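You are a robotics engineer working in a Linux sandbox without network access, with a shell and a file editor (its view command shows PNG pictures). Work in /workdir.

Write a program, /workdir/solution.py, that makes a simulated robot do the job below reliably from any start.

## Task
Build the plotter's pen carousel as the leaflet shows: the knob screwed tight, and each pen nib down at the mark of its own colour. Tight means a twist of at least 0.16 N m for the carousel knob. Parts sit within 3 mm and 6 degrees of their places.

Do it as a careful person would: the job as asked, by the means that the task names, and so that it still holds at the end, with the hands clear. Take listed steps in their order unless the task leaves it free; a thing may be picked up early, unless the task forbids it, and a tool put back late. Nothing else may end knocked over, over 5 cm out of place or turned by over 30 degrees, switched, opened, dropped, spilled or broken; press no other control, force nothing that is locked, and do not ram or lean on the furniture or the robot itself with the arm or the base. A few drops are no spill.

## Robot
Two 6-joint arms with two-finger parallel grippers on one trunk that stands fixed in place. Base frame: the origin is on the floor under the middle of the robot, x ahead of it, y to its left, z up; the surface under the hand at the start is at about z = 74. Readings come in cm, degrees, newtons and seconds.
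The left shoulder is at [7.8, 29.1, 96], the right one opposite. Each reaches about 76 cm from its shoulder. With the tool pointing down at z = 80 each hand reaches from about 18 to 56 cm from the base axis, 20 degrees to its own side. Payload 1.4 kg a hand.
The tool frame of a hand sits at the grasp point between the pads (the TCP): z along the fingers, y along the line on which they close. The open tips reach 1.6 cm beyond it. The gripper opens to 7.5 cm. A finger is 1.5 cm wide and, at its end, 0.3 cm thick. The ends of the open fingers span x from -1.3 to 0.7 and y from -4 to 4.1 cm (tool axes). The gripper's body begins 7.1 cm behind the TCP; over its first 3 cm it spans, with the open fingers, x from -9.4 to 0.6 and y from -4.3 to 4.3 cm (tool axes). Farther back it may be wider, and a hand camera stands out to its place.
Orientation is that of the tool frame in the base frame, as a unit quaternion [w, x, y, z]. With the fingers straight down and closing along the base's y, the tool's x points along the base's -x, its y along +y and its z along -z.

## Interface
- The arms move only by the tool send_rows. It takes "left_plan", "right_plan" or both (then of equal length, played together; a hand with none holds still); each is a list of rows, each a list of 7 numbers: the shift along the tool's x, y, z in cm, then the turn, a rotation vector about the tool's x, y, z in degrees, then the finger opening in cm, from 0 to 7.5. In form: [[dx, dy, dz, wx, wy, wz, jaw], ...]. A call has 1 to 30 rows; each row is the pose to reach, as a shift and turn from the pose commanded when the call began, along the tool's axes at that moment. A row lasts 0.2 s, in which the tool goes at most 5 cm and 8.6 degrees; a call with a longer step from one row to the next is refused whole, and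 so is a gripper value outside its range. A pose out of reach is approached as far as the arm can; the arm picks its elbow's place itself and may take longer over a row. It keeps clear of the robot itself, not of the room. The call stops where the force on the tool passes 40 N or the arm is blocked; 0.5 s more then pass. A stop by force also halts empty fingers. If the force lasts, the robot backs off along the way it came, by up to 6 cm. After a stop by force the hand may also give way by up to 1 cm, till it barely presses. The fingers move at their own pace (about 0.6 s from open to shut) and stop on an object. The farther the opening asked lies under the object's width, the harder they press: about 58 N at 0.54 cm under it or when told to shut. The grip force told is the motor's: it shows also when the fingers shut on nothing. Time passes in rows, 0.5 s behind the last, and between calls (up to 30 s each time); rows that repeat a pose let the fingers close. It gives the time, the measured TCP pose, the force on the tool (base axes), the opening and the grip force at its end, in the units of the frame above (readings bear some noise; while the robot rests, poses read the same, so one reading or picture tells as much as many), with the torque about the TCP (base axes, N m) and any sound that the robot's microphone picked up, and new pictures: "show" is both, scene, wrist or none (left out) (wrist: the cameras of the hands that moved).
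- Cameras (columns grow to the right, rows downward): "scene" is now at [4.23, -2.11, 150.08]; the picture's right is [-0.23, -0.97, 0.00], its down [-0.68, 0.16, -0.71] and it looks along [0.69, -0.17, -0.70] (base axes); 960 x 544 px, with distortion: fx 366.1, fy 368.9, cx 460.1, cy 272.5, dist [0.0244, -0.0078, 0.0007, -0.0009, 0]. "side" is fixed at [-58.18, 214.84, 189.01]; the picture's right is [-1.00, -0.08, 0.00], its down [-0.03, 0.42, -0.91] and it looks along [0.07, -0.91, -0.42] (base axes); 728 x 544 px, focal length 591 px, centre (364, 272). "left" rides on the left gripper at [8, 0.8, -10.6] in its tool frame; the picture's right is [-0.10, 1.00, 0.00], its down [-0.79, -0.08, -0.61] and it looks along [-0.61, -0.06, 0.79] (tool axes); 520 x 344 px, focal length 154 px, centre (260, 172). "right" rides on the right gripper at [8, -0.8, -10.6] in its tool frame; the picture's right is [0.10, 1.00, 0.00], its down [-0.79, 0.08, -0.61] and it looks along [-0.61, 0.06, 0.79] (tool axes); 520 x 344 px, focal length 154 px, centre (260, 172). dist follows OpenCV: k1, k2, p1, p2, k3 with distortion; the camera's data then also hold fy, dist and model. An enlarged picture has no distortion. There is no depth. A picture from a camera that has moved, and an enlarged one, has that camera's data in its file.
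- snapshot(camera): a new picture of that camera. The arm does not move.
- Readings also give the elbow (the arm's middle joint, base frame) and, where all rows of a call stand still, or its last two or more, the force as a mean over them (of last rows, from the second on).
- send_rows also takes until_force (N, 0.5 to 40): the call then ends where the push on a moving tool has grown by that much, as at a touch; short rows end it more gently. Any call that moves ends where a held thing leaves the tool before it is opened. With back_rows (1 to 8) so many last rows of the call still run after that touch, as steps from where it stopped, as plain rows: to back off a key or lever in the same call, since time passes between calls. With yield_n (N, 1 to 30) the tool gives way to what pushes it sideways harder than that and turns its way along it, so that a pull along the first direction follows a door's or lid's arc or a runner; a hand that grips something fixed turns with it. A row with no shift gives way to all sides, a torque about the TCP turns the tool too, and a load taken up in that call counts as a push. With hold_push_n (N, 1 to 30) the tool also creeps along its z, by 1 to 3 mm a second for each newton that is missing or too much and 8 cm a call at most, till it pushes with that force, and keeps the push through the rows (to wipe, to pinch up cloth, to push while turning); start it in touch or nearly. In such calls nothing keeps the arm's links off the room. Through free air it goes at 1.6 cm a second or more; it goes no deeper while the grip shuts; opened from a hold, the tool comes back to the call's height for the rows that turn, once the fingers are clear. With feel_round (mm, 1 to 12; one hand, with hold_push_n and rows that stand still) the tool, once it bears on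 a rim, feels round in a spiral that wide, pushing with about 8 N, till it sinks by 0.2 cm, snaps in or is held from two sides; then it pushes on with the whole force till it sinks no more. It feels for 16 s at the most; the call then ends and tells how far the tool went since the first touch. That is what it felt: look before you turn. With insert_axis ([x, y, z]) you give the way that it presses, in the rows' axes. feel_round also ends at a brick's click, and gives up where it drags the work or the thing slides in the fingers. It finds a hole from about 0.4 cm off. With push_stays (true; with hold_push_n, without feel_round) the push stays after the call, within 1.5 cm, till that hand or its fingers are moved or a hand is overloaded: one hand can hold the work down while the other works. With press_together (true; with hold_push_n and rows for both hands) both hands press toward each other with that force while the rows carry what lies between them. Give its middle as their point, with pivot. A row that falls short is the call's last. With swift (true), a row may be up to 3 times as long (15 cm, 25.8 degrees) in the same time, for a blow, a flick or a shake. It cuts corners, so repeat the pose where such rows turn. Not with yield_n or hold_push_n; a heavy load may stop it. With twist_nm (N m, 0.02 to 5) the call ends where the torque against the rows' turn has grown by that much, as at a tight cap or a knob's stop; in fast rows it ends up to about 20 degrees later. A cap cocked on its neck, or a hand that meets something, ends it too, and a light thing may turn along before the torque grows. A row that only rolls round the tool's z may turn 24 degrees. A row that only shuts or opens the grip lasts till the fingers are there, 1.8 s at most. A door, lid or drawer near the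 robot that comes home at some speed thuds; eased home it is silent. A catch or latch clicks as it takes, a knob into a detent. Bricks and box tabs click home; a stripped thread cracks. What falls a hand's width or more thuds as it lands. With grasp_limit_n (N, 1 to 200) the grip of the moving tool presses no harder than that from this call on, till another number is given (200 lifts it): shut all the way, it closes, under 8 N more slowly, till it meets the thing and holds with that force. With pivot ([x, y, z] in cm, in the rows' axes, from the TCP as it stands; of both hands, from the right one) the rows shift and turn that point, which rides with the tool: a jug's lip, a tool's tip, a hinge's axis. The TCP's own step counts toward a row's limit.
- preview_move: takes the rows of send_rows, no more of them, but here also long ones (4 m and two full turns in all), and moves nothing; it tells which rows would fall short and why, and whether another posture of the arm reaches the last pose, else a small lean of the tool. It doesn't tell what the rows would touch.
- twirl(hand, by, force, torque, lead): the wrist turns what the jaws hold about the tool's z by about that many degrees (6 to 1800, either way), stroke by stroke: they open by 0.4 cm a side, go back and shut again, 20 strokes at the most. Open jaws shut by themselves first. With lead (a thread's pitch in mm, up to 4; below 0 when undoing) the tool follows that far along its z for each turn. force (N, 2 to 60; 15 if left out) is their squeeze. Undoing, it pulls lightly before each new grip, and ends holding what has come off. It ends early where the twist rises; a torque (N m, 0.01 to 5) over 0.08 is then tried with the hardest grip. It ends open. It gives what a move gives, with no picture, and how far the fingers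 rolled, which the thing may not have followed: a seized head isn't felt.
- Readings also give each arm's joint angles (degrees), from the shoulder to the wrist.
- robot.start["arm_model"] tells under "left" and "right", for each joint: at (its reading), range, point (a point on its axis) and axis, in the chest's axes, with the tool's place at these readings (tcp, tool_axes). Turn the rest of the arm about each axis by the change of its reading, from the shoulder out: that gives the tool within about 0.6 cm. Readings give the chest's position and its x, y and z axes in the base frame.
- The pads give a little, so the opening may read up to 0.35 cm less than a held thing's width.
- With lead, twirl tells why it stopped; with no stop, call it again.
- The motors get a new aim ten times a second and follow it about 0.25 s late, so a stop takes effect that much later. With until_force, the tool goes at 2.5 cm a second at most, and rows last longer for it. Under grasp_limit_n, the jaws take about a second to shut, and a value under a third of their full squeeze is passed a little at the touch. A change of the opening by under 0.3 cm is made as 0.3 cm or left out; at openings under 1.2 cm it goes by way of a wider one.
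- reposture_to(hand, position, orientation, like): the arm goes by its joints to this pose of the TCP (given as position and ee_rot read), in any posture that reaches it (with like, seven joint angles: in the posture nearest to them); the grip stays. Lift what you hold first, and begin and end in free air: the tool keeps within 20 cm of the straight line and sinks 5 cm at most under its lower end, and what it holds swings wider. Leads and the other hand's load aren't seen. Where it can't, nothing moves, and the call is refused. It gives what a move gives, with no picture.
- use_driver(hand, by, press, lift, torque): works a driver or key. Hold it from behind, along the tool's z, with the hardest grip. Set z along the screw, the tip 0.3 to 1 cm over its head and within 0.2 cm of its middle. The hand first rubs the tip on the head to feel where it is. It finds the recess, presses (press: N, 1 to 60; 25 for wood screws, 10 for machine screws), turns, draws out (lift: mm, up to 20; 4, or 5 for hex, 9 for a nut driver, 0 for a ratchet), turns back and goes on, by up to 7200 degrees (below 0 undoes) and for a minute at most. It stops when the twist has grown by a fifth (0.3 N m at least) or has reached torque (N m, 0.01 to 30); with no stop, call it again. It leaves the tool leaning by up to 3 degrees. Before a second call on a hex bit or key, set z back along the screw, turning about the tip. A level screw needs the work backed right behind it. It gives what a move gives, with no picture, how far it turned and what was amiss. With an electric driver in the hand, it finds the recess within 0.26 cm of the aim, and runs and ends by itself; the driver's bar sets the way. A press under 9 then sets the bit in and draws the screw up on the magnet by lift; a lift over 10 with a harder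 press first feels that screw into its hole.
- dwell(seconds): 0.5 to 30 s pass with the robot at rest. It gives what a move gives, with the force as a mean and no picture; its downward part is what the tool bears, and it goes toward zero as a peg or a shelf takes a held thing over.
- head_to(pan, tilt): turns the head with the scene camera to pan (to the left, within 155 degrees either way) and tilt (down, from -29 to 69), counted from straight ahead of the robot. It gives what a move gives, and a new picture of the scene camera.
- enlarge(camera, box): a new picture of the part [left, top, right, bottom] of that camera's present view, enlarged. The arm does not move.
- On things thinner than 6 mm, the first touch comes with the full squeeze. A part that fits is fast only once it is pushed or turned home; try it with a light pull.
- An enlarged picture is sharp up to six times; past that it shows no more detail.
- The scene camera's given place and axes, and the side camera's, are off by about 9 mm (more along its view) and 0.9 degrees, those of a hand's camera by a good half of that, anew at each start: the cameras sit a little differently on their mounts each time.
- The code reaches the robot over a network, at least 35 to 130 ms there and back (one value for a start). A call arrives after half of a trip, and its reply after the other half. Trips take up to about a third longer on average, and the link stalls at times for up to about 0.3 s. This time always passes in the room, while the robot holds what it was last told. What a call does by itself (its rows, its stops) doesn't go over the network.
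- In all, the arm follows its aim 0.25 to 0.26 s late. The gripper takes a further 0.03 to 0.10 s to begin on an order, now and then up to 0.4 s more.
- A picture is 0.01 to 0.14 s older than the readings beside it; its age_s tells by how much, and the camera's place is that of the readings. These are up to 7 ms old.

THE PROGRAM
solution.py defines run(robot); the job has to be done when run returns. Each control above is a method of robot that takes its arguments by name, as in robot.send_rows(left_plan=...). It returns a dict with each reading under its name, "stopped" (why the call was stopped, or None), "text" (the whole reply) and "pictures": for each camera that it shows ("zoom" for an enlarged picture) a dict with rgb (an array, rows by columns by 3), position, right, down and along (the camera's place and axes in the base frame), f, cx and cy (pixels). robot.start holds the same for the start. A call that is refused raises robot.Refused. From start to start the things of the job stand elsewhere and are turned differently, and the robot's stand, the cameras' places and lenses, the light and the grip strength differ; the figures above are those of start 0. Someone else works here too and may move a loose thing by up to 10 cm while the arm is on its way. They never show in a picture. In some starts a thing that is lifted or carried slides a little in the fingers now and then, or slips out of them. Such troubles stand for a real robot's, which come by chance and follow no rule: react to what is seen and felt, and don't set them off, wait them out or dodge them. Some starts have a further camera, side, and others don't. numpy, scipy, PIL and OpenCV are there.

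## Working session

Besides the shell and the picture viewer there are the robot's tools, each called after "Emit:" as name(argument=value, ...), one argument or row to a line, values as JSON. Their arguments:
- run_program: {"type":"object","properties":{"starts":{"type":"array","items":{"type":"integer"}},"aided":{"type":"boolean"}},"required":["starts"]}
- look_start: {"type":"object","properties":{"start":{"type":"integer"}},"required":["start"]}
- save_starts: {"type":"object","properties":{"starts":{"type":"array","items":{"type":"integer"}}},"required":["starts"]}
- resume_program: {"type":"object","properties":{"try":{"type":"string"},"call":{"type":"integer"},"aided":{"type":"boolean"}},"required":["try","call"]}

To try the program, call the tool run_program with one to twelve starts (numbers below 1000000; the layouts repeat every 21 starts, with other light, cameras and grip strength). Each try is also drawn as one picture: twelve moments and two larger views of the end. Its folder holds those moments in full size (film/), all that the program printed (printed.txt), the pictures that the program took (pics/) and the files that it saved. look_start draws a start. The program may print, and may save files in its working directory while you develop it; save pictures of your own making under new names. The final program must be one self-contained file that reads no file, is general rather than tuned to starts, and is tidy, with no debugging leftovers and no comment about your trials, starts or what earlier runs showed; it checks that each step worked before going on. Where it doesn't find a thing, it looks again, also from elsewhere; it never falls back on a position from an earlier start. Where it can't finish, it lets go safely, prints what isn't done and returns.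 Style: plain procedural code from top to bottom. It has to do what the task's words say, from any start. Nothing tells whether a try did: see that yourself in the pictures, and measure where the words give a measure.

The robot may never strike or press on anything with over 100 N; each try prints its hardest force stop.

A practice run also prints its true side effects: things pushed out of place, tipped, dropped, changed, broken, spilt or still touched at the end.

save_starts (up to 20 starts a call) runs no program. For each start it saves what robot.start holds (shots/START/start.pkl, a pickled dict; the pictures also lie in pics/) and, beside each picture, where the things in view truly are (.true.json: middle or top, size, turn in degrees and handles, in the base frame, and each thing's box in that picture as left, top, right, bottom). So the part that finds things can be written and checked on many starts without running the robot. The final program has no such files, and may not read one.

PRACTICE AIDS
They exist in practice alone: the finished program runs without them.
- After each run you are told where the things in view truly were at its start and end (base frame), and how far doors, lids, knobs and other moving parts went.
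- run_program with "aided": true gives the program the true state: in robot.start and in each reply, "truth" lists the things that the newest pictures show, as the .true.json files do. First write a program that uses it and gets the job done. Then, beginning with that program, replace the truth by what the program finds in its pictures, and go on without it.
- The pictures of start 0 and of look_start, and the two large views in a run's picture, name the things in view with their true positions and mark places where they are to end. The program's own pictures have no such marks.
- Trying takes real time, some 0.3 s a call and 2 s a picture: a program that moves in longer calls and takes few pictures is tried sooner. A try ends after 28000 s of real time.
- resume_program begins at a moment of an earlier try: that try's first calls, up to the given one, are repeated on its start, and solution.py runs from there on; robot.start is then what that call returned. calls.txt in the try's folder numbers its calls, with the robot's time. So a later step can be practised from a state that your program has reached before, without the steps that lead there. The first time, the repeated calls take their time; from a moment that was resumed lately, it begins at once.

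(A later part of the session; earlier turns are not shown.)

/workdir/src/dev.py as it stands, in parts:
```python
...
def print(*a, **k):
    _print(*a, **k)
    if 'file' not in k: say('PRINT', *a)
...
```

```bash
cd /workdir && cat src/d_job.py
```

```text
# ----------------------------------------------------- taking and putting down

def seat_of(name):
    """Where a part belongs in the base's frame, and how far above that it first meets the others."""
    if name in PENS:
        return (*CUPS[MARKS.index(name)], 1.5), 3.3
    return {"tube": ((0, 0, 1.4), 4.5), "disc": ((0, 0, 4.2), 1.7), "knob": ((0, 0, 6.0), 1.3)}[name]


def wide(name):
    """The jaw's opening for going round a part."""
    return min(7.5, shape_of(name)["width"] + (1.6 if name in PENS else 2.6))


def grips(hand, name):
    return abs(readings[hand + "_opening"] - shape_of(name)["width"]) < .55


def lean_of(hold):
    """The tool's pitch at which a held part stands upright."""
    return np.degrees(np.arctan2(-hold[0, 2], -hold[2, 2]))


def grasp_pose(name, rotation):
    """The tool's pose, turned as little as may be from a rotation, with its fingers square to a part."""
    place, closing = scene[name], rotation[:, 1]
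    if name == "base":
        across = max((place[:3, :3] @ spin(90 * i)[:, 0] for i in range(4)), key=closing.dot)
    else:
        across = closing - place[:3, 2] * (closing @ place[:3, 2])
    rotation = swing(closing, across / norm(across)) @ rotation
    goal = pose(rotation, apply(place, (0, 0, shape_of(name)["grip"])) - rotation @ PAD)
    tips = apply(goal, finger_points(wide(name)))
    return rise(max(0, hull(name, place)[:, 2].min() + .2 - tips[:, 2].min())) @ goal


def can_fit(hand, name, lean):
    """Whether the arm could set a part in that it holds at this lean."""
    if name == "base":
        return True
    if abs(lean) > (3 if name == "knob" else 65):
        return False
    point = apply(scene["base"], seat_of(name)[0]) + UP * shape_of(name)["grip"]
    goals = (pose(pointing(outward(hand, point) + off, lean), point) for off in (0, -40, 40))
    return any(reachable(hand, goal) and reachable(hand, rise(8) @ goal) for goal in goals)


def plan_grasp(name, hands):
    """The hand and the tool's rotation that take a part with the most room."""
    point, options = middle(name, scene[name]), []
    for hand in hands:
        for heading in outward(hand, point) + np.arange(-84, 85, 6):
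            for pitch in range(-30, 51, 5):
                rotation = pointing(heading, pitch)
                goal = grasp_pose(name, rotation)
                if (between(rotation[:, 1], goal[:3, 1]) < (4 if name == "base" else 28)
                        and reachable(hand, goal) and reachable(hand, rise(7) @ goal)):
                    lean = lean_of(inv(goal) @ scene[name])
                    merit = (min(room_for(hand, goal, wide(name), [name]), 2.2) + .6 * can_fit(hand, name, lean)
                             - .004 * aside(hand, goal) - .015 * abs(lean - (0 if name == "knob" else 20)))
                    options.append((merit, hand, goal[:3, :3]))
    if not options:
        raise RuntimeError(f"the {title(name)} is out of reach")
    return max(options, key=lambda option: option[0])[1:]


def sight(hand, name, reach):
    if name == "base":
        sight_base(hand, reach)
    else:
        sight_part(hand, name, reach)


def reach_for(name):
    """Brings a hand's open fingers round a part, by eye; gives the hand."""
    hand, rotation = plan_grasp(name, HANDS)
    make_way_for(hand)
    travel(hand, rise(6) @ grasp_pose(name, rotation), 7.5)
    sight(hand, name, 2.2)
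    if not reachable(hand, rise(6) @ grasp_pose(name, rotation)):
        rotation = plan_grasp(name, [hand])[1]
        travel(hand, rise(6) @ grasp_pose(name, rotation))
        sight(hand, name, 2.2)
    settle(hand, rise(2.8) @ grasp_pose(name, rotation), jaw=wide(name), stride=1.5)
    sight(hand, name, .7)
    settle(hand, rise(2.6) @ grasp_pose(name, rotation))
    settle(hand, grasp_pose(name, rotation), stride=1.5)
    return hand


def take(name):
    """Grips a part and lifts it clear; gives the hand that holds it."""
    hand = reach_for(name)
    set_jaw(hand, 0, grasp_limit_n=45 if name == "base" else 30)
    if not grips(hand, name):
        raise RuntimeError(f"the fingers missed the {title(name)}")
    hold = inv(tool_pose(hand)) @ scene[name]
    arms[hand].update(held=name, hold=shift([0, -apply(hold, (0, 0, shape_of(name)["grip"]))[1], 0]) @ hold)
    way = scene[name][:3, 2] * 4.6 if name in PENS and scene[name][2, 2] > .9 else UP * 2
    move(hand, shift(way) @ tool_pose(hand), stride=1)
    sight_part(hand, name, .8)
    return hand


def holder(name):
    return next((hand for hand in HANDS if arms[hand]["held"] == name), None)


def plan_put(hand, places, height):
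    """Of several poses for the held part, the one that suits the arm best, if any does."""
    arm, options = arms[hand], []
    for place in places:
        goal = place @ inv(arm["hold"])
        if reachable(hand, goal) and reachable(hand, rise(height) @ goal):
            room = room_for(hand, goal, shape_of(arm["held"])["width"] + 1, [arm["held"], "base"])
            if room > .55:
                options.append((min(room, 1.8) - .01 * aside(hand, goal), place))
    return max(options, key=lambda option: option[0])[1] if options else None


def all_round(position, step=6):
    return [pose(spin(angle), position) for angle in range(0, 360, step)]


def let_go(hand):
    """Opens the fingers a little and lifts them off what they held."""
    arms[hand]["held"] = None
    set_jaw(hand, min(7.5, readings[hand + "_opening"] + 1.3))
    move(hand, rise(3.5) @ tool_pose(hand), stride=1.5)


def set_down(hand, place):
    """Lowers the held part until it bears on the table, and lets go."""
    arm = arms[hand]
    travel(hand, rise(2) @ place @ inv(arm["hold"]))
    sight_part(hand, arm["held"], .8)
    settle(hand, rise(1) @ place @ inv(arm["hold"]))
    glide(hand, [rise(-.8) @ place @ inv(arm["hold"])], stride=.3, until_force=8)
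    let_go(hand)


def stage(hand):
    """Sets the held part down near the arm, so that it can be taken better: upright, or top outward."""
    arm, options = arms[hand], []
    name, hold = arm["held"], arm["hold"]
    spot = free_spot((33, 30 * SIDE[hand]), 6, [name])
    away = np.array([*polar(1, outward(hand, spot)), 0])
    for heading in outward(hand, spot) + np.arange(-110, 111, 10):
        for pitch in [np.clip(lean_of(hold), -30, 47), *range(-30, 48, 7)]:
            place = pose(pointing(heading, pitch)) @ hold
            if place[2, 2] > .99:
                place = pose(swing(place[:3, 2], UP)) @ place
            place = shift(spot - (*middle(name, place)[:2], hull(name, place)[:, 2].min())) @ place
            goal, tilt = place @ inv(hold), between(place[:3, 2], UP)
            if reachable(hand, goal) and reachable(hand, rise(4) @ goal):
                stands = tilt < 30 and name not in PENS
                merit = 200 - tilt if stands else -abs(tilt - 90) - .3 * between(place[:3, 2], away)
                room = room_for(hand, goal, wide(name), [name])
                options.append((merit + 20 * min(room, 1.5) - .02 * aside(hand, goal), place))
    if not options:
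        raise RuntimeError(f"the {title(name)} cannot be set down")
    place = max(options, key=lambda option: option[0])[1]
    set_down(hand, place)
    scene[name] = place


# ------------------------------------------------------------------ the job

def bring_base():
    """Stands the base where both hands reach all of it."""
    spot = free_spot((35, -6), 8, ["base"])
    hand = holder("base") or take("base")
    place = plan_put(hand, all_round(spot), 2)
    if place is None:
        raise RuntimeError("the base cannot be brought nearer")
    set_down(hand, place)
    sight_base(hand, 1.5)


def misfit(name):
    """How far a part lies beside its seat, how far above it, and how far it leans."""
    away = scene[name][:3, 3] - apply(scene["base"], seat_of(name)[0])
    return norm(away[:2]), away[2], between(scene[name][:3, 2], UP)


def is_seated(name, slack=.25):
    beside, above, lean = misfit(name)
    return beside < slack + .1 and abs(above) < slack and lean < 5


def look_again(hand, name):
    """Looks at the carousel and at a part by it; gives the part's misfit."""
    sight_base(hand, .6)
    sight_part(hand, name, .6)
    return misfit(name)


def over_seat(hand, seat, height):
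    """The tool's pose that holds its part at a height over a seat."""
    return rise(height) @ scene["base"] @ seat @ inv(arms[hand]["hold"])


def plan_seat(hand):
    """The seat, turned as suits the arm best, for the held part; None if it has to be taken anew."""
    name = arms[hand]["held"]
    if name == "knob" and abs(lean_of(arms[hand]["hold"])) > 4:
        return None
    seats = all_round(seat_of(name)[0], 90 if name == "disc" else 6)
    place = plan_put(hand, [scene["base"] @ seat for seat in seats], approach(name))
    return None if place is None else inv(scene["base"]) @ place


def approach(name):
    """The height over its seat at which a part is clear of all else on the carousel."""
    return seat_of(name)[1] + (4.8 if name in PENS else 2.8)


def line_up(hand, seat):
    """Brings the held part exactly over its seat, by eye."""
    name = arms[hand]["held"]
    height = seat_of(name)[1] + .4
    for _ in range(6):
        settle(hand, over_seat(hand, seat, height), stride=1.5)
        beside, above, lean = look_again(hand, name)
        twist = gap(scene[name], scene["base"] @ seat)[1] if name == "disc" else 0
        if beside < .08 and abs(above - height) < .25 and max(lean, twist) < 1.2:
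            return


def lower(hand, seat):
    """Lowers the held part by stages; tells whether it went all the way."""
    name = arms[hand]["held"]
    entry, last = seat_of(name)[1], misfit(name)[1]
    end, force = (.8 if name == "knob" else 0), 8
    for _ in range(8):
        height = entry - .9 if last > entry - .4 else last - 1.9
        glide(hand, [over_seat(hand, seat, max(height, end - .2))], stride=.4, until_force=force)
        above = look_again(hand, name)[1]
        if above < end + .15:
            return True
        if above > last - .25:
            if force > 20 or (force > 8 and above > entry - .6):
                return False
            force += 7
        last = above
    return False


def insert(name):
    """Takes a part, anew if need be, and lowers it into its seat; gives the hand, which still grips it."""
    for _ in range(5):
        hand = holder(name) or take(name)
        seat = plan_seat(hand)
        if seat is not None:
            break
        stage(hand)
    else:
        raise RuntimeError(f"no grip was found that suits the {title(name)}")
    travel(hand, over_seat(hand, seat, approach(name)))
    sight_base(hand, 2)
    sight_part(hand, name, .8)
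    settle(hand, over_seat(hand, seat, approach(name)))
    for _ in range(3):
        line_up(hand, seat)
        if lower(hand, seat):
            return hand
        move(hand, rise(seat_of(name)[1] + .6 - misfit(name)[1]) @ tool_pose(hand), stride=.6)
        look_again(hand, name)
    raise RuntimeError(f"the {title(name)} does not go in")


def on_stud():
    beside, above, lean = misfit("knob")
    return beside < .35 and above < 1.1 and lean < 5


def tighten(hand):
    """Screws the knob down its stud until the twist has reached the torque."""
    arms[hand]["held"] = None
    for _ in range(7):
        reply = call("twirl", hand=hand, by=720, lead=1.25, force=15, torque=KNOB_TORQUE)
        arms[hand]["jaw"] = readings[hand + "_opening"]
        above = look_again(hand, "knob")[1]
        if not on_stud():
            raise RuntimeError("the knob came off its stud")
        if "rose to the torque" in (reply["stopped"] or "") and above < .15:
            return
        heading = bearing(tool_pose(hand)[:3, 1]) - 90
        settle(hand, grasp_pose("knob", pointing(heading, 0)), stride=1)
    raise RuntimeError("the knob does not come tight")


def fit_part(name):
    """Sets a part in, lets go of it and checks that it sits in its place."""
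    if name == "knob":
        hand = reach_for(name) if on_stud() and not holder(name) else insert(name)
        tighten(hand)
    elif is_seated(name) and not holder(name):
        return
    else:
        hand = insert(name)
    let_go(hand)
    look_again(hand, name)
    if not is_seated(name):
        raise RuntimeError(f"the {title(name)} does not sit in its place")


def withdraw(hand):
    """Lifts a hand out of the work, with the part that it still holds."""
    arm = arms[hand]
    if arm["held"] and not grips(hand, arm["held"]):
        arm["held"] = None
    if not arm["held"]:
        set_jaw(hand, min(7.5, readings[hand + "_opening"] + 1.3))
    if tool_pose(hand)[2, 3] < TABLE + 18:
        glide(hand, [within_reach(hand, rise(3) @ tool_pose(hand))], stride=1)


def find_again(name):
    """After a mishap: clears the hands away and finds the carousel and the part anew."""
    for hand in HANDS:
        withdraw(hand)
    if holder("base"):
        return
    survey(["base"])
    free = [hand for hand in HANDS if not arms[hand]["held"]]
    for hand in free:
        view_carousel(hand)
    if name == "base" or holder(name):
        return
    scene[name] = scene["base"] @ shift(seat_of(name)[0])
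    change, score = look_at(free[-1], [name], 1.6)
    scene[name] = change @ scene[name]
    if score < .45 or misfit(name)[0] > 1:
        survey([name])


def find_parts():
    """Finds all the parts with the head, and checks each hand's readings against the base."""
    survey(("base", "disc") + PENS + ("knob", "tube"))
    place_racks()
    for hand in HANDS:
        view_carousel(hand)


def do_step(name, lost=False):
    """Does one step of the leaflet, trying again after a mishap."""
    for _ in range(TRIES):
        try:
            if lost:
                find_again(name)
            if name == "base":
                bring_base()
            else:
                fit_part(name)
                seated.append(name)
            return
        except (RuntimeError, state["robot"].Refused) as trouble:
            print(f"{title(name)}: {trouble}; looking again")
            lost = True
    raise RuntimeError(f"the {title(name)} could not be set in place")


def check_pens():
    """Looks at the finished carousel from either side; gives the pens that are not seen in their cups."""
    doubtful = list(PENS)
    for hand in HANDS[::-1]:
        if doubtful:
            view_carousel(hand)
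        for name in list(doubtful):
            scene[name] = scene["base"] @ shift(seat_of(name)[0])
            change, score = look_at(hand, [name], .6)
            if score > .33 and norm(middle(name, change @ scene[name]) - middle(name, scene[name])) < .5:
                doubtful.remove(name)
    return doubtful


def clear_away(hand):
    """Sets down what a hand still holds and takes it out of the way."""
    try:
        withdraw(hand)
        if arms[hand]["held"]:
            stage(hand)
        park(hand)
    except (RuntimeError, state["robot"].Refused) as trouble:
        print(f"The {hand} hand could not be cleared away: {trouble}")


def begin(robot):
    state.update(robot=robot, lenses={})
    for record in (readings, arms, scene, seated):
        record.clear()
    readings.update(robot.start)
    seated.append("base")
    for camera in ("scene",) + HANDS:
        shot = robot.start["pictures"][camera]
        state["lenses"][camera] = prepare(shot, camera_view(shot))
    for hand in HANDS:
        arms[hand] = {"mount": inv(read_pose(hand)) @ state["lenses"][hand]["view"], "calibrated": False,
                      "offset": np.zeros(3), "twist": np.eye(3), "jaw": 7.5, "held": None, "hold": None}


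def run(robot):
    begin(robot)
    try:
        find_parts()
        for name in STEPS:
            do_step(name)
        for name in check_pens():
            seated.remove(name)
            do_step(name, lost=True)
        print("The carousel is built.")
    except (RuntimeError, robot.Refused) as trouble:
        print(f"Stopped: {trouble}.")
        print("Not done:", ", ".join(title(name) for name in STEPS if name not in seated) or "the last check")
    for hand in HANDS:
        clear_away(hand)
```

```bash
cd /workdir && cat src/dev.py st.py lg lib.py; ls runs shots | head -60; nproc
```

```text
# ======================= development harness (not part of the final program)
import pickle, time, traceback
from PIL import Image
np.set_printoptions(precision=2, suppress=True, linewidth=200)
DEV = dict(n=0, pics=[], truth={}, calls=0)
TN = {'base': 'carousel base', 'disc': 'guide disc', 'tube': 'spacer tube', 'knob': 'carousel knob'}
def say(*a):
    __import__('builtins').print(*a, file=open('log.txt', 'a'))
_call = call
def call(control, **a):
    before = {h: read_pose(h) for h in HANDS}
    r = _call(control, **a); DEV['calls'] += 1
    for t in r.get('truth') or []: DEV['truth'][t['name']] = t
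    if control not in ('enlarge', 'head_to', 'snapshot'):
        for h in HANDS:
            if h + '_plan' in a or a.get('hand') == h:
                rows = a.get(h + '_plan'); T = tool_pose(h); e = ''
                if rows:
                    g = before[h] @ pose(turn(rows[-1][3:6]), rows[-1][:3])
                    e = f"n{len(rows)} d{g[:3,3]-before[h][:3,3]} err{read_pose(h)[:3,3]-g[:3,3]} {gap(g,read_pose(h))[1]:.1f}"
                say(f"  #{DEV['calls']} {r['clock']:.0f}s {h[0]}", T[:3, 3].round(1), e, 'F', np.round(r[h + '_wrist_force']), 'Tz', r[h + '_wrist_torque'][2], 'jaw', r[h + '_opening'], round(r[h + '_gripper_force']),
                    {k: v for k, v in a.items() if not k.endswith('_plan')} or '', r['stopped'] or '')
                if r['stopped'] or control != 'send_rows' or 'hold_push_n' in a or 'sound' in r['text'].lower() or 'hear' in r['text'].lower():
                    say('    TEXT', ' | '.join(l for l in r['text'].split('\n') if not l.startswith(('left_', 'right_', 'chest', 'head p', 'clock')))[:500])
    return r
_prepare = prepare
def prepare(shot, view):
    p = _prepare(shot, view); p['raw'] = {k: shot[k] for k in ('rgb', 'f', 'cx', 'cy')}; return p
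_locate = locate
def locate(picture, sc, names, guesses, reach, slack):
    return record(picture, sc, names, *_locate(picture, sc, names, guesses, reach, slack), f"g{len(guesses)}")
_polish = polish
def polish(picture, sc, names, ch, score):
    ch2, score2 = _polish(picture, sc, names, ch, score)
    return record(picture, sc, names, ch2, score2, 'polished') if score2 > score else (ch, score)
def record(picture, sc, names, ch, score, tag):
    DEV['n'] += 1
    new = moved(sc, names, ch); n = names[0]; m = middle(n, new[n])
    t = DEV['truth'].get(TN.get(n, n + ' carousel pen'))
    say(f"  L{DEV['n']} {n} {score:.2f} {tag} at", m, 'moved', m - middle(n, sc[n]), turn_vector(ch[:3, :3]).round(1), f"tilt {between(new[n][:3,2],UP):.1f}",
        f"true {t['centre']} y{t['yaw']} t{t['tilt']}" if t else '')
    im = picture['raw']['rgb'].copy()
    pts, px, nr = visible_edges(picture, new, names)
    if len(pts) > 3:
        off, w = nearest_edges(picture, px, nr, 1)
        for p, o, ww in zip(px, off, w): cv2.circle(im, (int((p[0]-.5)*16), int((p[1]-.5)*16)), 14, (0, 255, 0) if abs(o) < 1 and ww > .3 else (255, 0, 0), -1, cv2.LINE_AA, 4)
    Image.fromarray(im).save(f"L{DEV['n']:03d}_{n}.jpg", quality=80)
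    if im.shape[1] < 600:
        DEV['pics'].append(dict(id=DEV['n'], png=cv2.imencode('.jpg', picture['raw']['rgb'], [1, 96])[1], shot={k: picture['raw'][k] for k in ('f', 'cx', 'cy')}, view=picture['view'], free=cv2.imencode('.png', picture['free'])[1], before=dict(sc), scene=new, names=names, score=score,
                                seated=list(seated), held=[a['held'] for a in arms.values()], tools={h: tool_pose(h) for h in HANDS}))
    return ch, score
def traced(name):
    f = globals()[name]
    def g(*a, **k):
        say(f"{name}", *[x for x in a if isinstance(x, (str, int, float))]); r = f(*a, **k)
        if name == 'plan_grasp':
            T = grasp_pose(a[0], r[1]); say('   ->', r[0], 'heading', round(bearing(T[:3, 1]) - 90), 'outward', round(outward(r[0], T[:3, 3])), 'lean', round(lean_of(inv(T) @ scene[a[0]])), 'room', round(room_for(r[0], T, wide(a[0]), [a[0]]), 1))
        if name in ('view_carousel', 'line_up'): say('   -> offset', arms[a[0]]['offset'], 'twist', turn_vector(arms[a[0]]['twist']))
        if name == 'take': H = arms[r]['hold']; say('   -> grip point', apply(H, (0, 0, shape_of(a[0])['grip'])), 'lean', round(lean_of(H), 1), 'side', round(np.degrees(H[1, 2]), 1))
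        return r
    globals()[name] = g
for _n in 'survey calibrate_camera view_carousel plan_grasp take set_down insert line_up lower let_go stage tighten find_again do_step check_pens clear_away search'.split(): traced(_n)
_misfit = look_again
def look_again(hand, name):
    r = _misfit(hand, name); say('    misfit', name, np.array(r)); return r
_print = print
def print(*a, **k):
    _print(*a, **k)
    if 'file' not in k: say('PRINT', *a)
_run = run
def run(robot):
    t0 = time.time()
    try: _run(robot)
    except Exception as e:
        say(traceback.format_exc()); print('EXC', repr(e)[:200])
    say('clock', readings['clock'], 'real', round(time.time() - t0), 'cpu', round(time.process_time()))
    pickle.dump(DEV['pics'], open('fits.pkl', 'wb'))
import re,sys,glob,collections,numpy as np
# summary of a run's logs
for d in sorted(glob.glob(f'runs/{sys.argv[1]}*')):
    L=open(d+'/log.txt').read().split('\n'); step=None; C=collections.OrderedDict(); low=[]
    for l in L:
        w=l.split()
        if not w: continue
        if w[0]=='do_step': step=w[1]; C[step]=collections.Counter(); ph=None
        if step is None: continue
        if w[0] in('take','stage','line_up','lower','find_again','tighten','let_go'): C[step][w[0]]+=1; ph=w[0]
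        if w[0]=='misfit': C[step]['m_'+str(ph)]+=1
        m=re.match(r'  L(\d+) (\w+) ([\d.]+) g(\d+)',l)
        if m and ph!='find_again' and float(m[3])<.48: low.append(f'{m[1]}{m[2][:3]}:{m[3][1:]}')
        m=re.search(r' F \[([^\]]*)\]',l)
        if m:
            f=np.linalg.norm([float(x) for x in m[1].split()]); C[step]['F']=max(C[step]['F'],round(f))
    print(d[5:],L[-2],'|',' '.join(f"{k[:3]}:{c['m_line_up']}/{c['m_lower']}F{c['F']}"+''.join(f"[{t[:4]}{c[t]}]" for t,n in(('take',1),('lower',1),('find_again',0)) if c[t]>n) for k,c in C.items()))
    if low: print('    low',' '.join(low[:25]))
#!/bin/bash
# lg run-glob start-pattern nlines [grep-filter]
f=$(ls -d /workdir/runs/$1*| head -1)/log.txt
sed -n "/$2/,\$p" $f | grep -E "${4:-.}" | head -${3:-60} | sed -E 's/ true \[[^]]*\]//; s/  */ /g; s/\[ /[/g; s/ \]/]/g; s/right joints allow[^|]*\| //; s/left joints allow[^|]*\| //' | cut -c1-${W:-190}
import pickle,time,sys,glob
exec(open('/workdir/src/a_geometry.py').read()+open('/workdir/src/b_vision.py').read())
from PIL import Image
np.set_printoptions(precision=2,suppress=True,linewidth=200)
def fits(run):
    return {f['id']:f for f in pickle.load(open(glob.glob(f'/workdir/runs/{run}*')[0]+'/fits.pkl','rb'))}
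def raw(f): return cv2.imdecode(f['png'],1)
def pic(f):
    p=prepare(dict(f['shot'],rgb=raw(f)),f['view']); p['free']=cv2.imdecode(f['free'],0); return p
def crop(f,n,r=130,k=3):
    p=pic(f); u,v=project(p,middle(n,f['scene'][n])).astype(int); im=np.pad(raw(f),((r,r),(r,r),(0,0)))
    return cv2.resize(im[v:v+2*r,u:u+2*r],None,fx=k,fy=k,interpolation=cv2.INTER_CUBIC)
runs:
002_start0
003_start0
004_start0
005_start0
006_start4
007_start1
007_start11
007_start13
007_start16
007_start3
007_start7
008_start4
008_start7
009_start3
009_start4
010_start3
011_start0
011_start3
011_start4
011_start9
012_start1
012_start10
012_start11
012_start12
012_start13
012_start16
012_start2
012_start5
012_start6
012_start7
012_start8
012_start9
013_start10

shots:
0
1
10
11
12
13
14
15
16
17
18
19
2
3
4
5
6
7
8
9
2
```

View /workdir/start0/pics/000_scene.png

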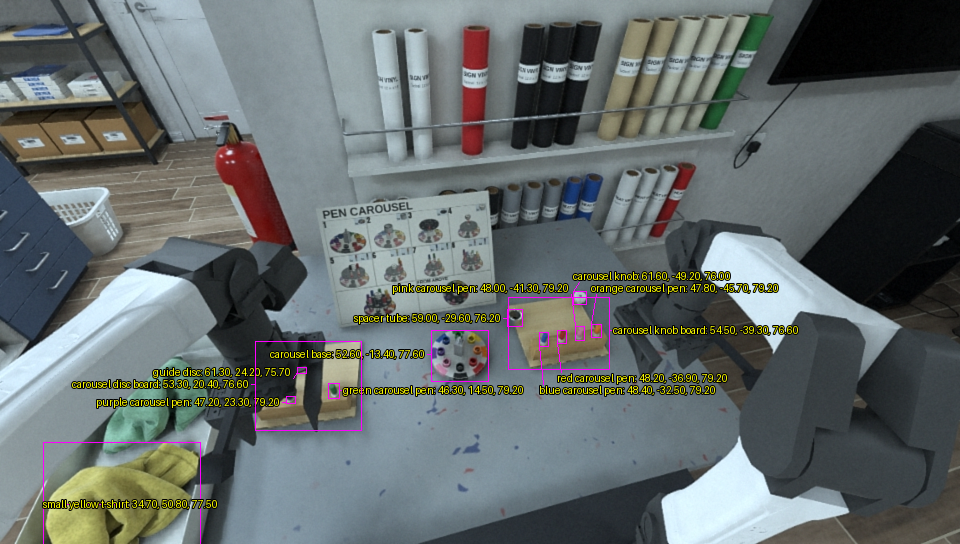

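```bash
cd /workdir && ls shots/13 shots/13/pics; python3 - <<'E'
import json,glob
for s in range(20):
    T={}
    for f in glob.glob(f'shots/{s}/pics/*.true.json'):
        d=json.load(open(f))
        for t in (d if isinstance(d,list) else d.get('things',d)):
            T[t['name']]=t
    if s==13:
        for k,t in T.items(): print(k,{a:b for a,b in t.items() if a not in('name','box')})
    print(s,' '.join(f"{n[:12]}{T[n]['centre']}y{T[n]['yaw']}t{T[n]['tilt']}" for n in('carousel base','spacer tube','guide disc','carousel knob') if n in T))
E
```

```text
shots/13:
pics
start.pkl

shots/13/pics:
000_left.json
000_left.png
000_left.true.json
000_right.json
000_right.png
000_right.true.json
000_scene.json
000_scene.png
000_scene.true.json
000_side.json
000_side.png
000_side.true.json
0 carousel bas[52.6, -13.4, 77.6]y-123.0t0 spacer tube[59.0, -29.6, 76.2]y-98.0t0 guide disc[61.3, 24.2, 75.7]y4.0t0 carousel kno[61.6, -49.2, 76.0]y26.0t0
1 carousel bas[53.1, -7.4, 77.6]y-102.0t0 spacer tube[63.8, -33.6, 76.2]y115.0t0 guide disc[59.3, 25.0, 75.7]y107.0t0 carousel kno[55.3, -49.9, 75.2]y55.0t0
2 carousel bas[52.8, -8.9, 77.6]y-93.0t0 spacer tube[62.4, -48.8, 76.0]y-63.0t24 guide disc[60.6, 13.8, 75.7]y-27.0t0 carousel kno[60.8, -42.1, 76.0]y-27.0t0
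3 carousel bas[52.8, -20.5, 77.6]y-79.0t0 spacer tube[55.7, -38.9, 76.2]y-16.0t0 guide disc[59.5, 4.0, 75.7]y-56.0t0 carousel kno[63.3, -58.3, 75.4]y84.0t64
4 carousel bas[51.8, -14.7, 77.6]y-87.0t0 spacer tube[56.1, -35.4, 76.2]y-35.0t0 guide disc[56.6, 6.9, 75.7]y-104.0t0 carousel kno[56.7, -48.7, 76.0]y115.0t0
5 carousel bas[51.8, -16.2, 77.6]y-102.0t0 spacer tube[53.4, -42.8, 76.2]y-54.0t0 guide disc[56.0, 8.9, 75.7]y-103.0t0 carousel kno[61.6, -46.9, 76.0]y116.0t0
6 carousel bas[58.1, -14.5, 77.6]y-95.0t0 spacer tube[68.8, -37.2, 75.9]y3.0t19 guide disc[61.6, 12.1, 75.7]y-74.0t0 carousel kno[61.8, -44.3, 76.0]y15.0t0
7 carousel bas[52.8, -22.6, 77.6]y-73.0t0 spacer tube[58.0, -41.4, 76.2]y143.0t0 guide disc[58.8, 18.3, 75.7]y2.0t0 carousel kno[61.8, -53.1, 76.0]y80.0t0
8 carousel bas[52.2, -19.0, 77.6]y-90.0t0 spacer tube[58.6, -49.9, 76.2]y68.0t0 guide disc[58.0, -0.2, 75.7]y-60.0t0 carousel kno[59.3, -58.6, 76.0]y33.0t0
9 carousel bas[53.1, -21.5, 77.6]y-78.0t0 spacer tube[63.4, -55.6, 75.9]y82.0t17 guide disc[63.5, 5.8, 75.6]y90.0t8 carousel kno[53.9, -50.3, 76.0]y143.0t0
10 carousel bas[51.9, -7.4, 77.6]y-92.0t0 spacer tube[62.6, -47.8, 75.9]y-81.0t17 guide disc[60.2, 24.2, 75.7]y-47.0t0 carousel kno[58.4, -39.9, 76.0]y-44.0t0
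11 carousel bas[52.7, -13.3, 77.6]y-86.0t0 spacer tube[54.4, -53.2, 75.9]y-22.0t19 guide disc[63.1, 22.7, 75.7]y-67.0t0 carousel kno[64.9, -44.9, 75.5]y-94.0t90
12 carousel bas[51.7, -6.8, 77.6]y-75.0t0 spacer tube[62.5, -39.1, 76.2]y77.0t0 guide disc[59.4, 24.0, 75.7]y-17.0t0 carousel kno[58.9, -46.8, 76.0]y5.0t0
carousel base {'centre': [56.7, -16.3, 77.6], 'size': [13.6, 13.6, 7.3], 'yaw': -95.0, 'tilt': 0, 'foot_top_z': [74.0, 81.3]}
spacer tube {'centre': [68.3, -52.9, 75.8], 'size': [3.6, 3.4, 2.8], 'yaw': 73.0, 'tilt': 16, 'foot_top_z': [73.8, 77.9]}
guide disc {'centre': [67.5, 7.5, 75.7], 'size': [10.9, 10.9, 1.8], 'yaw': 15.0, 'tilt': 0, 'foot_top_z': [74.8, 76.6]}
black carousel pen {'centre': [52.0, 10.8, 79.2], 'size': [1.7, 1.7, 6.6], 'yaw': -90.0, 'tilt': 0, 'foot_top_z': [75.9, 82.5]}
red carousel pen {'centre': [52.6, -39.7, 79.2], 'size': [1.7, 1.7, 6.6], 'yaw': -91.0, 'tilt': 0, 'foot_top_z': [75.9, 82.5]}
orange carousel pen {'centre': [52.5, -48.5, 79.2], 'size': [1.7, 1.7, 6.6], 'yaw': -91.0, 'tilt': 0, 'foot_top_z': [75.9, 82.5]}
yellow carousel pen {'centre': [52.0, 19.6, 79.2], 'size': [1.7, 1.7, 6.6], 'yaw': -90.0, 'tilt': 0, 'foot_top_z': [75.9, 82.5]}
green carousel pen {'centre': [52.0, 6.4, 79.2], 'size': [1.7, 1.7, 6.6], 'yaw': -90.0, 'tilt': 0, 'foot_top_z': [75.9, 82.5]}
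blue carousel pen {'centre': [52.7, -35.3, 79.2], 'size': [1.7, 1.7, 6.6], 'yaw': -91.0, 'tilt': 0, 'foot_top_z': [75.9, 82.5]}
purple carousel pen {'centre': [52.0, 15.2, 79.2], 'size': [1.7, 1.7, 6.6], 'yaw': -90.0, 'tilt': 0, 'foot_top_z': [75.9, 82.5]}
pink carousel pen {'centre': [52.6, -44.1, 79.2], 'size': [1.7, 1.7, 6.6], 'yaw': -91.0, 'tilt': 0, 'foot_top_z': [75.9, 82.5]}
carousel knob {'centre': [58.6, -53.8, 75.2], 'size': [3.1, 3.1, 2.4], 'yaw': -172.0, 'tilt': 0, 'foot_top_z': [74.0, 76.4]}
carousel knob board {'centre': [59.0, -42.0, 76.6], 'size': [20.0, 19.0, 5.2], 'yaw': -91.0, 'tilt': 0, 'foot_top_z': [74.0, 79.2]}
carousel disc board {'centre': [58.4, 13.0, 76.6], 'size': [20.0, 19.0, 5.2], 'yaw': -90.0, 'tilt': 0, 'foot_top_z': [74.0, 79.2]}
small yellow t-shirt {'centre': [39.7, 45.8, 77.5], 'corners': [[44.7, 33.9, 75.4], [49.6, 41.2, 74.6], [32.6, 55.4, 75.1], [29.6, 50.7, 74.8]], 'top_z': 85.3, 'own_corners': [[31.9, 45.1, 74.5], [39.1, 46.1, 74.5], [44.7, 35.7, 74.5], [34.3, 53.3, 74.5]], 'lies_open': 0.21, 'neck': [48.2, 43.4, 74.9]}
13 carousel bas[56.7, -16.3, 77.6]y-95.0t0 spacer tube[68.3, -52.9, 75.8]y73.0t16 guide disc[67.5, 7.5, 75.7]y15.0t0 carousel kno[58.6, -53.8, 75.2]y-172.0t0
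14 carousel bas[51.8, -13.1, 77.6]y-82.0t0 spacer tube[55.1, -34.0, 76.2]y-74.0t0 guide disc[63.7, 23.9, 75.7]y142.0t0 carousel kno[58.5, -40.3, 76.0]y130.0t0
15 carousel bas[52.5, -14.1, 77.6]y-120.0t0 spacer tube[56.8, -40.8, 76.2]y-24.0t0 guide disc[63.1, 19.7, 75.7]y158.0t0 carousel kno[54.0, -50.9, 76.0]y-157.0t0
16 carousel bas[57.1, -14.3, 77.6]y-55.0t0 spacer tube[68.8, -38.1, 76.0]y159.0t25 guide disc[68.5, 24.3, 75.6]y175.0t7 carousel kno[65.8, -44.4, 76.0]y-5.0t0
17 carousel bas[57.3, -10.7, 77.6]y-101.0t0 spacer tube[59.4, -44.6, 76.2]y-113.0t0 guide disc[59.9, 5.8, 75.7]y-6.0t0 carousel kno[68.0, -50.2, 76.0]y-48.0t0
18 carousel bas[56.9, -3.8, 77.6]y-98.0t0 spacer tube[64.6, -25.5, 76.2]y-117.0t0 guide disc[64.9, 19.5, 75.7]y-62.0t0 carousel kno[59.4, -35.3, 76.0]y-153.0t0
19 carousel bas[57.2, -9.3, 77.6]y-105.0t0 spacer tube[61.9, -30.6, 76.2]y-81.0t0 guide disc[62.0, 13.2, 75.7]y5.0t0 carousel kno[59.5, -47.0, 76.0]y-4.0t0
```

```bash
cd /workdir && W=260 ./lg 012_start1/ '^tighten' 40 '#|TEXT|misfit|PRINT'; echo; W=260 ./lg 012_start5 '^tighten' 30 '#|TEXT|misfit|PRINT'
```

```text
 #183 312s r [34.7 -6.8 84.] F [-0. 0. 0.] Tz 0.04 jaw 7.01 0 {'hand': 'right', 'by': 720, 'lead': 1.25, 'force': 15, 'torque': 0.24} 
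 TEXT fingers rolled: 720.0 | strokes: 6
 misfit knob [0.03 0.46 0.22]
 #186 314s r [34.9 -6.9 83.4] n2 d[0.19 -0.03 -0.65] err[0.03 0.05 0.09] 0.7 F [-2. -1. -0.] Tz 0.0 jaw 7.01 0 
 #187 373s r [34.8 -6.8 84.] F [0. 0. -1.] Tz 0.03 jaw 4.68 0 {'hand': 'right', 'by': 720, 'lead': 1.25, 'force': 15, 'torque': 0.24} 
 TEXT fingers rolled: 720.0 | strokes: 6
 misfit knob [0.04 0.21 0.27]
 #190 375s r [34.8 -6.8 83.3] n2 d[0.06 -0.01 -0.98] err[-0.07 0.06 0.25] 0.4 F [-0. -1. 1.] Tz 0.0 jaw 4.68 0 
 #191 376s r [34.8 -6.9 83.] n2 d[0.07 -0.06 -0.25] err[-0.1 -0.02 0.02] 0.4 F [-1. -0. 0.] Tz -0.01 jaw 4.68 0 
 #192 442s r [34.8 -6.9 83.3] F [0. 1. -1.] Tz -0.02 jaw 4.6 0 {'hand': 'right', 'by': 720, 'lead': 1.25, 'force': 15, 'torque': 0.24} the twist at the wrist rose to the torque asked for
 TEXT fingers rolled: 695.0 | strokes: 7 | stopped: the twist at the wrist rose to the torque asked for
 misfit knob [0.03 -0.04 0.21]
 #195 447s r [34.9 -7. 83.3] n3 d[0. 0. 0.] err[0.01 0.07 0.04] 0.0 F [-1. -1. 0.] Tz -0.04 jaw 5.88 0 
 #196 449s r [34.9 -7. 86.6] n4 d[-0. -0. 3.5] err[0.03 0. -0.19] 0.0 F [-1. 0. -1.] Tz 0.03 jaw 5.88 0 
 misfit knob [0.03 -0.04 0.32]
 #199 454s r [45.6 -39.1 88.6] n17 d[10.8 -32.12 1.74] err[-0.17 0. 0.2] 0.4 F [-1. -0. -0.] Tz 0.0 jaw 7.5 0 
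 #201 456s r [46. -39.1 85.7] n4 d[0.83 -2.05 -2.91] err[0.16 0.03 0.01] 0.2 F [-2. -0. -0.] Tz 0.02 jaw 4.49 0 
 #202 457s r [45.8 -39.2 85.6] n2 d[-0.16 -0.03 -0.01] err[0.01 -0.02 -0.07] 0.3 F [-1. 1. 0.] Tz 0.02 jaw 3.0 0 
 #204 458s r [45.5 -39.4 85.6] n2 d[-0.16 -0.18 0.01] err[-0.12 0. -0.03] 0.1 F [1. -0. 1.] Tz 0.01 jaw 2.71 0 
 #205 460s r [45.8 -39.5 83.1] n3 d[0.12 -0. -2.57] err[0.11 -0.1 0.13] 0.2 F [0. -0. 0.] Tz -0.02 jaw 2.71 0 
 #206 461s r [45.6 -39.3 83.] n2 d[-0.11 0.1 -0.13] err[-0.06 0.05 0.05] 0.2 F [-1. 1. 0.] Tz 0.0 jaw 2.71 0 
 #207 463s r [45.6 -39.3 83.] n3 d[0. 0. 0.] err[0.01 -0.03 -0.02] 0.0 F [0. -1. 0.] Tz 0.0 jaw 1.11 26 {'grasp_limit_n': 30} 
 #208 464s r [45.6 -39.4 87.5] n6 d[-0.05 -0.05 4.6] err[0.02 -0.04 -0.14] 0.2 F [1. 1. 0.] Tz -0.01 jaw 1.11 27 
 #210 466s r [45.7 -39.3 91.9] n3 d[0. 0. 4.5] err[0.16 0.09 -0.11] 0.1 F [-0. 0. -0.] Tz -0.01 jaw 1.11 28 
 #211 469s r [35.2 -11.3 90.5] n12 d[-10.44 27.96 -1.69] err[-0.08 0.06 0.28] 0.2 F [0. -1. 0.] Tz -0.02 jaw 1.11 27 
 #214 473s r [35.5 -11.4 90.1] n2 d[-0.17 1.71 0.28] err[0.1 -0.02 -0.] 0.3 F [-1. -1. -0.] Tz 0.01 jaw 1.11 27 
 #215 474s r [35.3 -11.4 85.7] n4 d[-0.1 0.02 -4.4] err[-0.07 -0.08 -0.05] 0.2 F [-0. -0. 1.] Tz 0.02 jaw 1.11 27 
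 misfit red [0.12 3.62 0.23]
 #218 476s r [35.3 -11.3 85.7] n2 d[0.08 0.06 0.08] err[-0.09 0.02 -0.08] 0.3 F [-0. 0. 0.] Tz 0.0 jaw 1.11 27 
 misfit red [0.08 3.62 0.23]sed: can't read /workdir/runs/012_start1/L001_base.jpg/log.txt: Not a directory
```

```bash
cd /workdir && grep -h -B3 "left the tool" runs/012*/log.txt | grep -v TEXT | cut -c1-170 | sed -E 's/  */ /g' | head -60; cat runs/012_start*/printed.txt | grep -v "^$" | cut -c1-160 | head -70
```

```text
 -> grip point [-0.03 -0. 0.8 ] lean 19.8 side 0.1
set_down right
 #36 56s r [53.5 -7. 82.2] n2 d[0. 0. 1.5] err[0.47 0.26 0.81] 1.6 F [ 0. 1. -1.] Tz -0.04 jaw 2.06 0 
 #37 58s r [53.6 -7. 82.5] n13 d[-18.74 0.78 -1.07] err[18.84 -0.81 1.34] 53.4 F [ 1. 0. -1.] Tz -0.04 jaw 0.0 37 stopped in row 1 (right hand): the held thing le
PRINT base: the right hand did not get there: stopped in row 1 (right hand): the held thing left the tool; the commanded pose is now the measured one; looking again
--
 -> grip point [-0.02 -0. 0.77] lean 19.8 side 0.0
set_down right
 #63 101s r [52. -7.6 81.6] n2 d[ 0. -0. 1.5] err[0.15 0.06 0.13] 0.5 F [ 0. 0. -12.] Tz 0.0 jaw 2.0 50 
 #64 103s r [43.3 -6.6 82.2] n13 d[-17.18 1.45 -0.48] err[ 8.51 -0.37 1.07] 24.9 F [2. 1. 0.] Tz -0.05 jaw 0.0 39 stopped in row 6 (right hand): the held thing left
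PRINT base: the right hand did not get there: stopped in row 6 (right hand): the held thing left the tool; the commanded pose is now the measured one; looking again
--
 L197 orange 0.64 g3 at [ 49.84 -42.64 83.54] moved [-0.07 0.01 -0.06] [0.3 0.3 0. ] tilt 1.4 true [48.8, -43.6, 83.8] y-83.0 t1
 -> grip point [ 0. -0. 0.85] lean 19.0 side -0.2
 #451 877s r [ 49.5 -42.6 91.2] n3 d[ 0. -0. 4.5] err[0.04 0.05 0. ] 0.1 F [ 1. -0. -0.] Tz 0.0 jaw 1.13 24 
 #452 880s r [ 41.2 -15.1 91.3] n14 d[-10.26 34.02 -1.16] err[ 1.94 -6.58 1.29] 1.3 F [ 0. -1. -1.] Tz 0.04 jaw 0.0 16 stopped in row 9 (right hand): the held thing
PRINT orange pen: the right hand did not get there: stopped in row 9 (right hand): the held thing left the tool; the commanded pose is now the measured one; looking again
--
 -> grip point [-0.04 -0. 0.7 ] lean 19.7 side 0.0
set_down right
 #31 51s r [50.3 -7.2 81.4] n2 d[-0. 0. 1.5] err[ 0.06 -0.01 0.07] 0.4 F [ 1. -0. -12.] Tz 0.01 jaw 1.98 42 
 #32 52s r [40. -6.1 82.2] n11 d[-15.51 1.06 -0.4 ] err[5.21 0.06 1.11] 12.3 F [0. 1. 0.] Tz -0.03 jaw 0.0 19 stopped in row 6 (right hand): the held thing left the
PRINT base: the right hand did not get there: stopped in row 6 (right hand): the held thing left the tool; the commanded pose is now the measured one; looking again
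--
 #350 614s r [ 46.7 -30.5 84.7] n2 d[-0.08 0.07 -0.21] err[ 0.03 -0.02 -0.06] 0.2 F [1. 0. 1.] Tz 0.02 jaw 2.71 0 
 #351 615s r [ 46.6 -30.4 82.3] n3 d[-0.03 0.02 -2.54] err[-0.01 0. 0.12] 0.2 F [-0. -0. 2.] Tz 0.04 jaw 2.71 0 
 #352 617s r [ 46.6 -30.4 82.2] n3 d[0. 0. 0.] err[-0.02 0. -0.13] 0.6 F [ 1. -0. 1.] Tz -0.01 jaw 1.12 27 {'grasp_limit_n': 30} 
 #353 618s r [ 46.6 -30.3 86.6] n6 d[-0.01 0.05 4.6 ] err[ 0.03 0.08 -0.21] 0.2 F [-0. -0. -2.] Tz -0.03 jaw 0.0 4 stopped in row 6 (right hand): the held thing lef
PRINT blue pen: the right hand did not get there: stopped in row 6 (right hand): the held thing left the tool; the commanded pose is now the measured one; looking again
base: the right hand did not get there: stopped in row 1 (right hand): the held thing left the tool; the commanded pose is now the measured one; looking again
base: the right hand did not get there: stopped in row 6 (right hand): the held thing left the tool; the commanded pose is now the measured one; looking again
knob: the right hand did not get there: stopped in row 2 (right hand): the force on the tool passed its limit at 46 N (the readings are from after the stop); th
knob: the right hand did not get there: stopped in row 2 (right hand): the force on the tool passed its limit at 41 N (the readings are from after the stop); th
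knob: the right hand did not get there: stopped in row 2 (right hand): the force on the tool passed its limit at 46 N (the readings are from after the stop); th
knob: the right hand did not get there: stopped in row 2 (right hand): the force on the tool passed its limit at 41 N (the readings are from after the stop); th
orange pen: the right hand did not get there: stopped in row 9 (right hand): the held thing left the tool; the commanded pose is now the measured one; looking a
orange pen: not found: orange pen; looking again
orange pen: the left hand did not get there: it fell short; looking again
The carousel is built.
tube: the tube is not where it was; looking again
tube: the right hand did not get there: it fell short; looking again
tube: the right hand did not get there: it fell short; looking again
tube: the right hand did not get there: it fell short; looking again
tube: the right hand did not get there: it fell short; looking again
tube: the right hand did not get there: it fell short; looking again
Stopped: the tube could not be set in place.
Not done: tube, disc, knob, red pen, black pen, yellow pen, orange pen, blue pen, green pen, pink pen, purple pen
The right hand could not be cleared away: the right hand did not get there: it fell short
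tube: the tube is not where it was; looking again
knob: the knob is not where it was; looking again
knob: the knob is not where it was; looking again
knob: the knob is not where it was; looking again
knob: the knob is not where it was; looking again
knob: the knob is not where it was; looking again
knob: the knob is not where it was; looking again
Stopped: the knob could not be set in place.
Not done: knob, red pen, black pen, yellow pen, orange pen, blue pen, green pen, pink pen, purple pen
The carousel is built.
tube: the right hand did not get there: stopped in row 4 (right hand): the arm was blocked (hand on something outside); the commanded pose is now the measured o
tube: the right hand did not get there: stopped in row 3 (right hand): the arm was blocked (hand on something outside); the commanded pose is now the measured o
tube: the right hand did not get there: stopped in row 4 (right hand): the arm was blocked (hand on something outside); the commanded pose is now the measured o
tube: the right hand did not get there: stopped in row 3 (right hand): the arm was blocked (hand on something outside); the commanded pose is now the measured o
tube: the right hand did not get there: stopped in row 3 (right hand): the arm was blocked (hand on something outside); the commanded pose is now the measured o
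tube: the right hand did not get there: stopped in row 3 (right hand): the arm was blocked (hand on something outside); the commanded pose is now the measured o
Stopped: the tube could not be set in place.
Not done: tube, disc, knob, red pen, black pen, yellow pen, orange pen, blue pen, green pen, pink pen, purple pen
yellow pen: the yellow pen is not where it was; looking again
The carousel is built.
base: the right hand did not get there: stopped in row 6 (right hand): the held thing left the tool; the commanded pose is now the measured one; looking again
blue pen: the right hand did not get there: stopped in row 6 (right hand): the held thing left the tool; the commanded pose is now the measured one; looking aga
The carousel is built.
tube: the tube is not where it was; looking again
The carousel is built.
tube: the tube is not where it was; looking again
tube: the right hand did not get there: it fell short; looking again
tube: the right hand did not get there: it fell short; looking again
tube: the right hand did not get there: it fell short; looking again
tube: the right hand did not get there: it fell short; looking again
tube: the right hand did not get there: it fell short; looking again
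Stopped: the tube could not be set in place.
Not done: tube, disc, knob, red pen, black pen, yellow pen, orange pen, blue pen, green pen, pink pen, purple pen
The right hand could not be cleared away: the right hand did not get there: it fell short
green pen: the base is not where it was; looking again
green pen: the right hand did not get there: it fell short; looking again
green pen: the right hand did not get there: it fell short; looking again
green pen: the left hand did not get there: it fell short; looking again
green pen: the right hand did not get there: it fell short; looking again
green pen: the left hand did not get there: it fell short; looking again
Stopped: the green pen could not be set in place.
Not done: green pen, pink pen, purple pen
The carousel is built.
base: the base is not where it was; looking again
The carousel is built.
```

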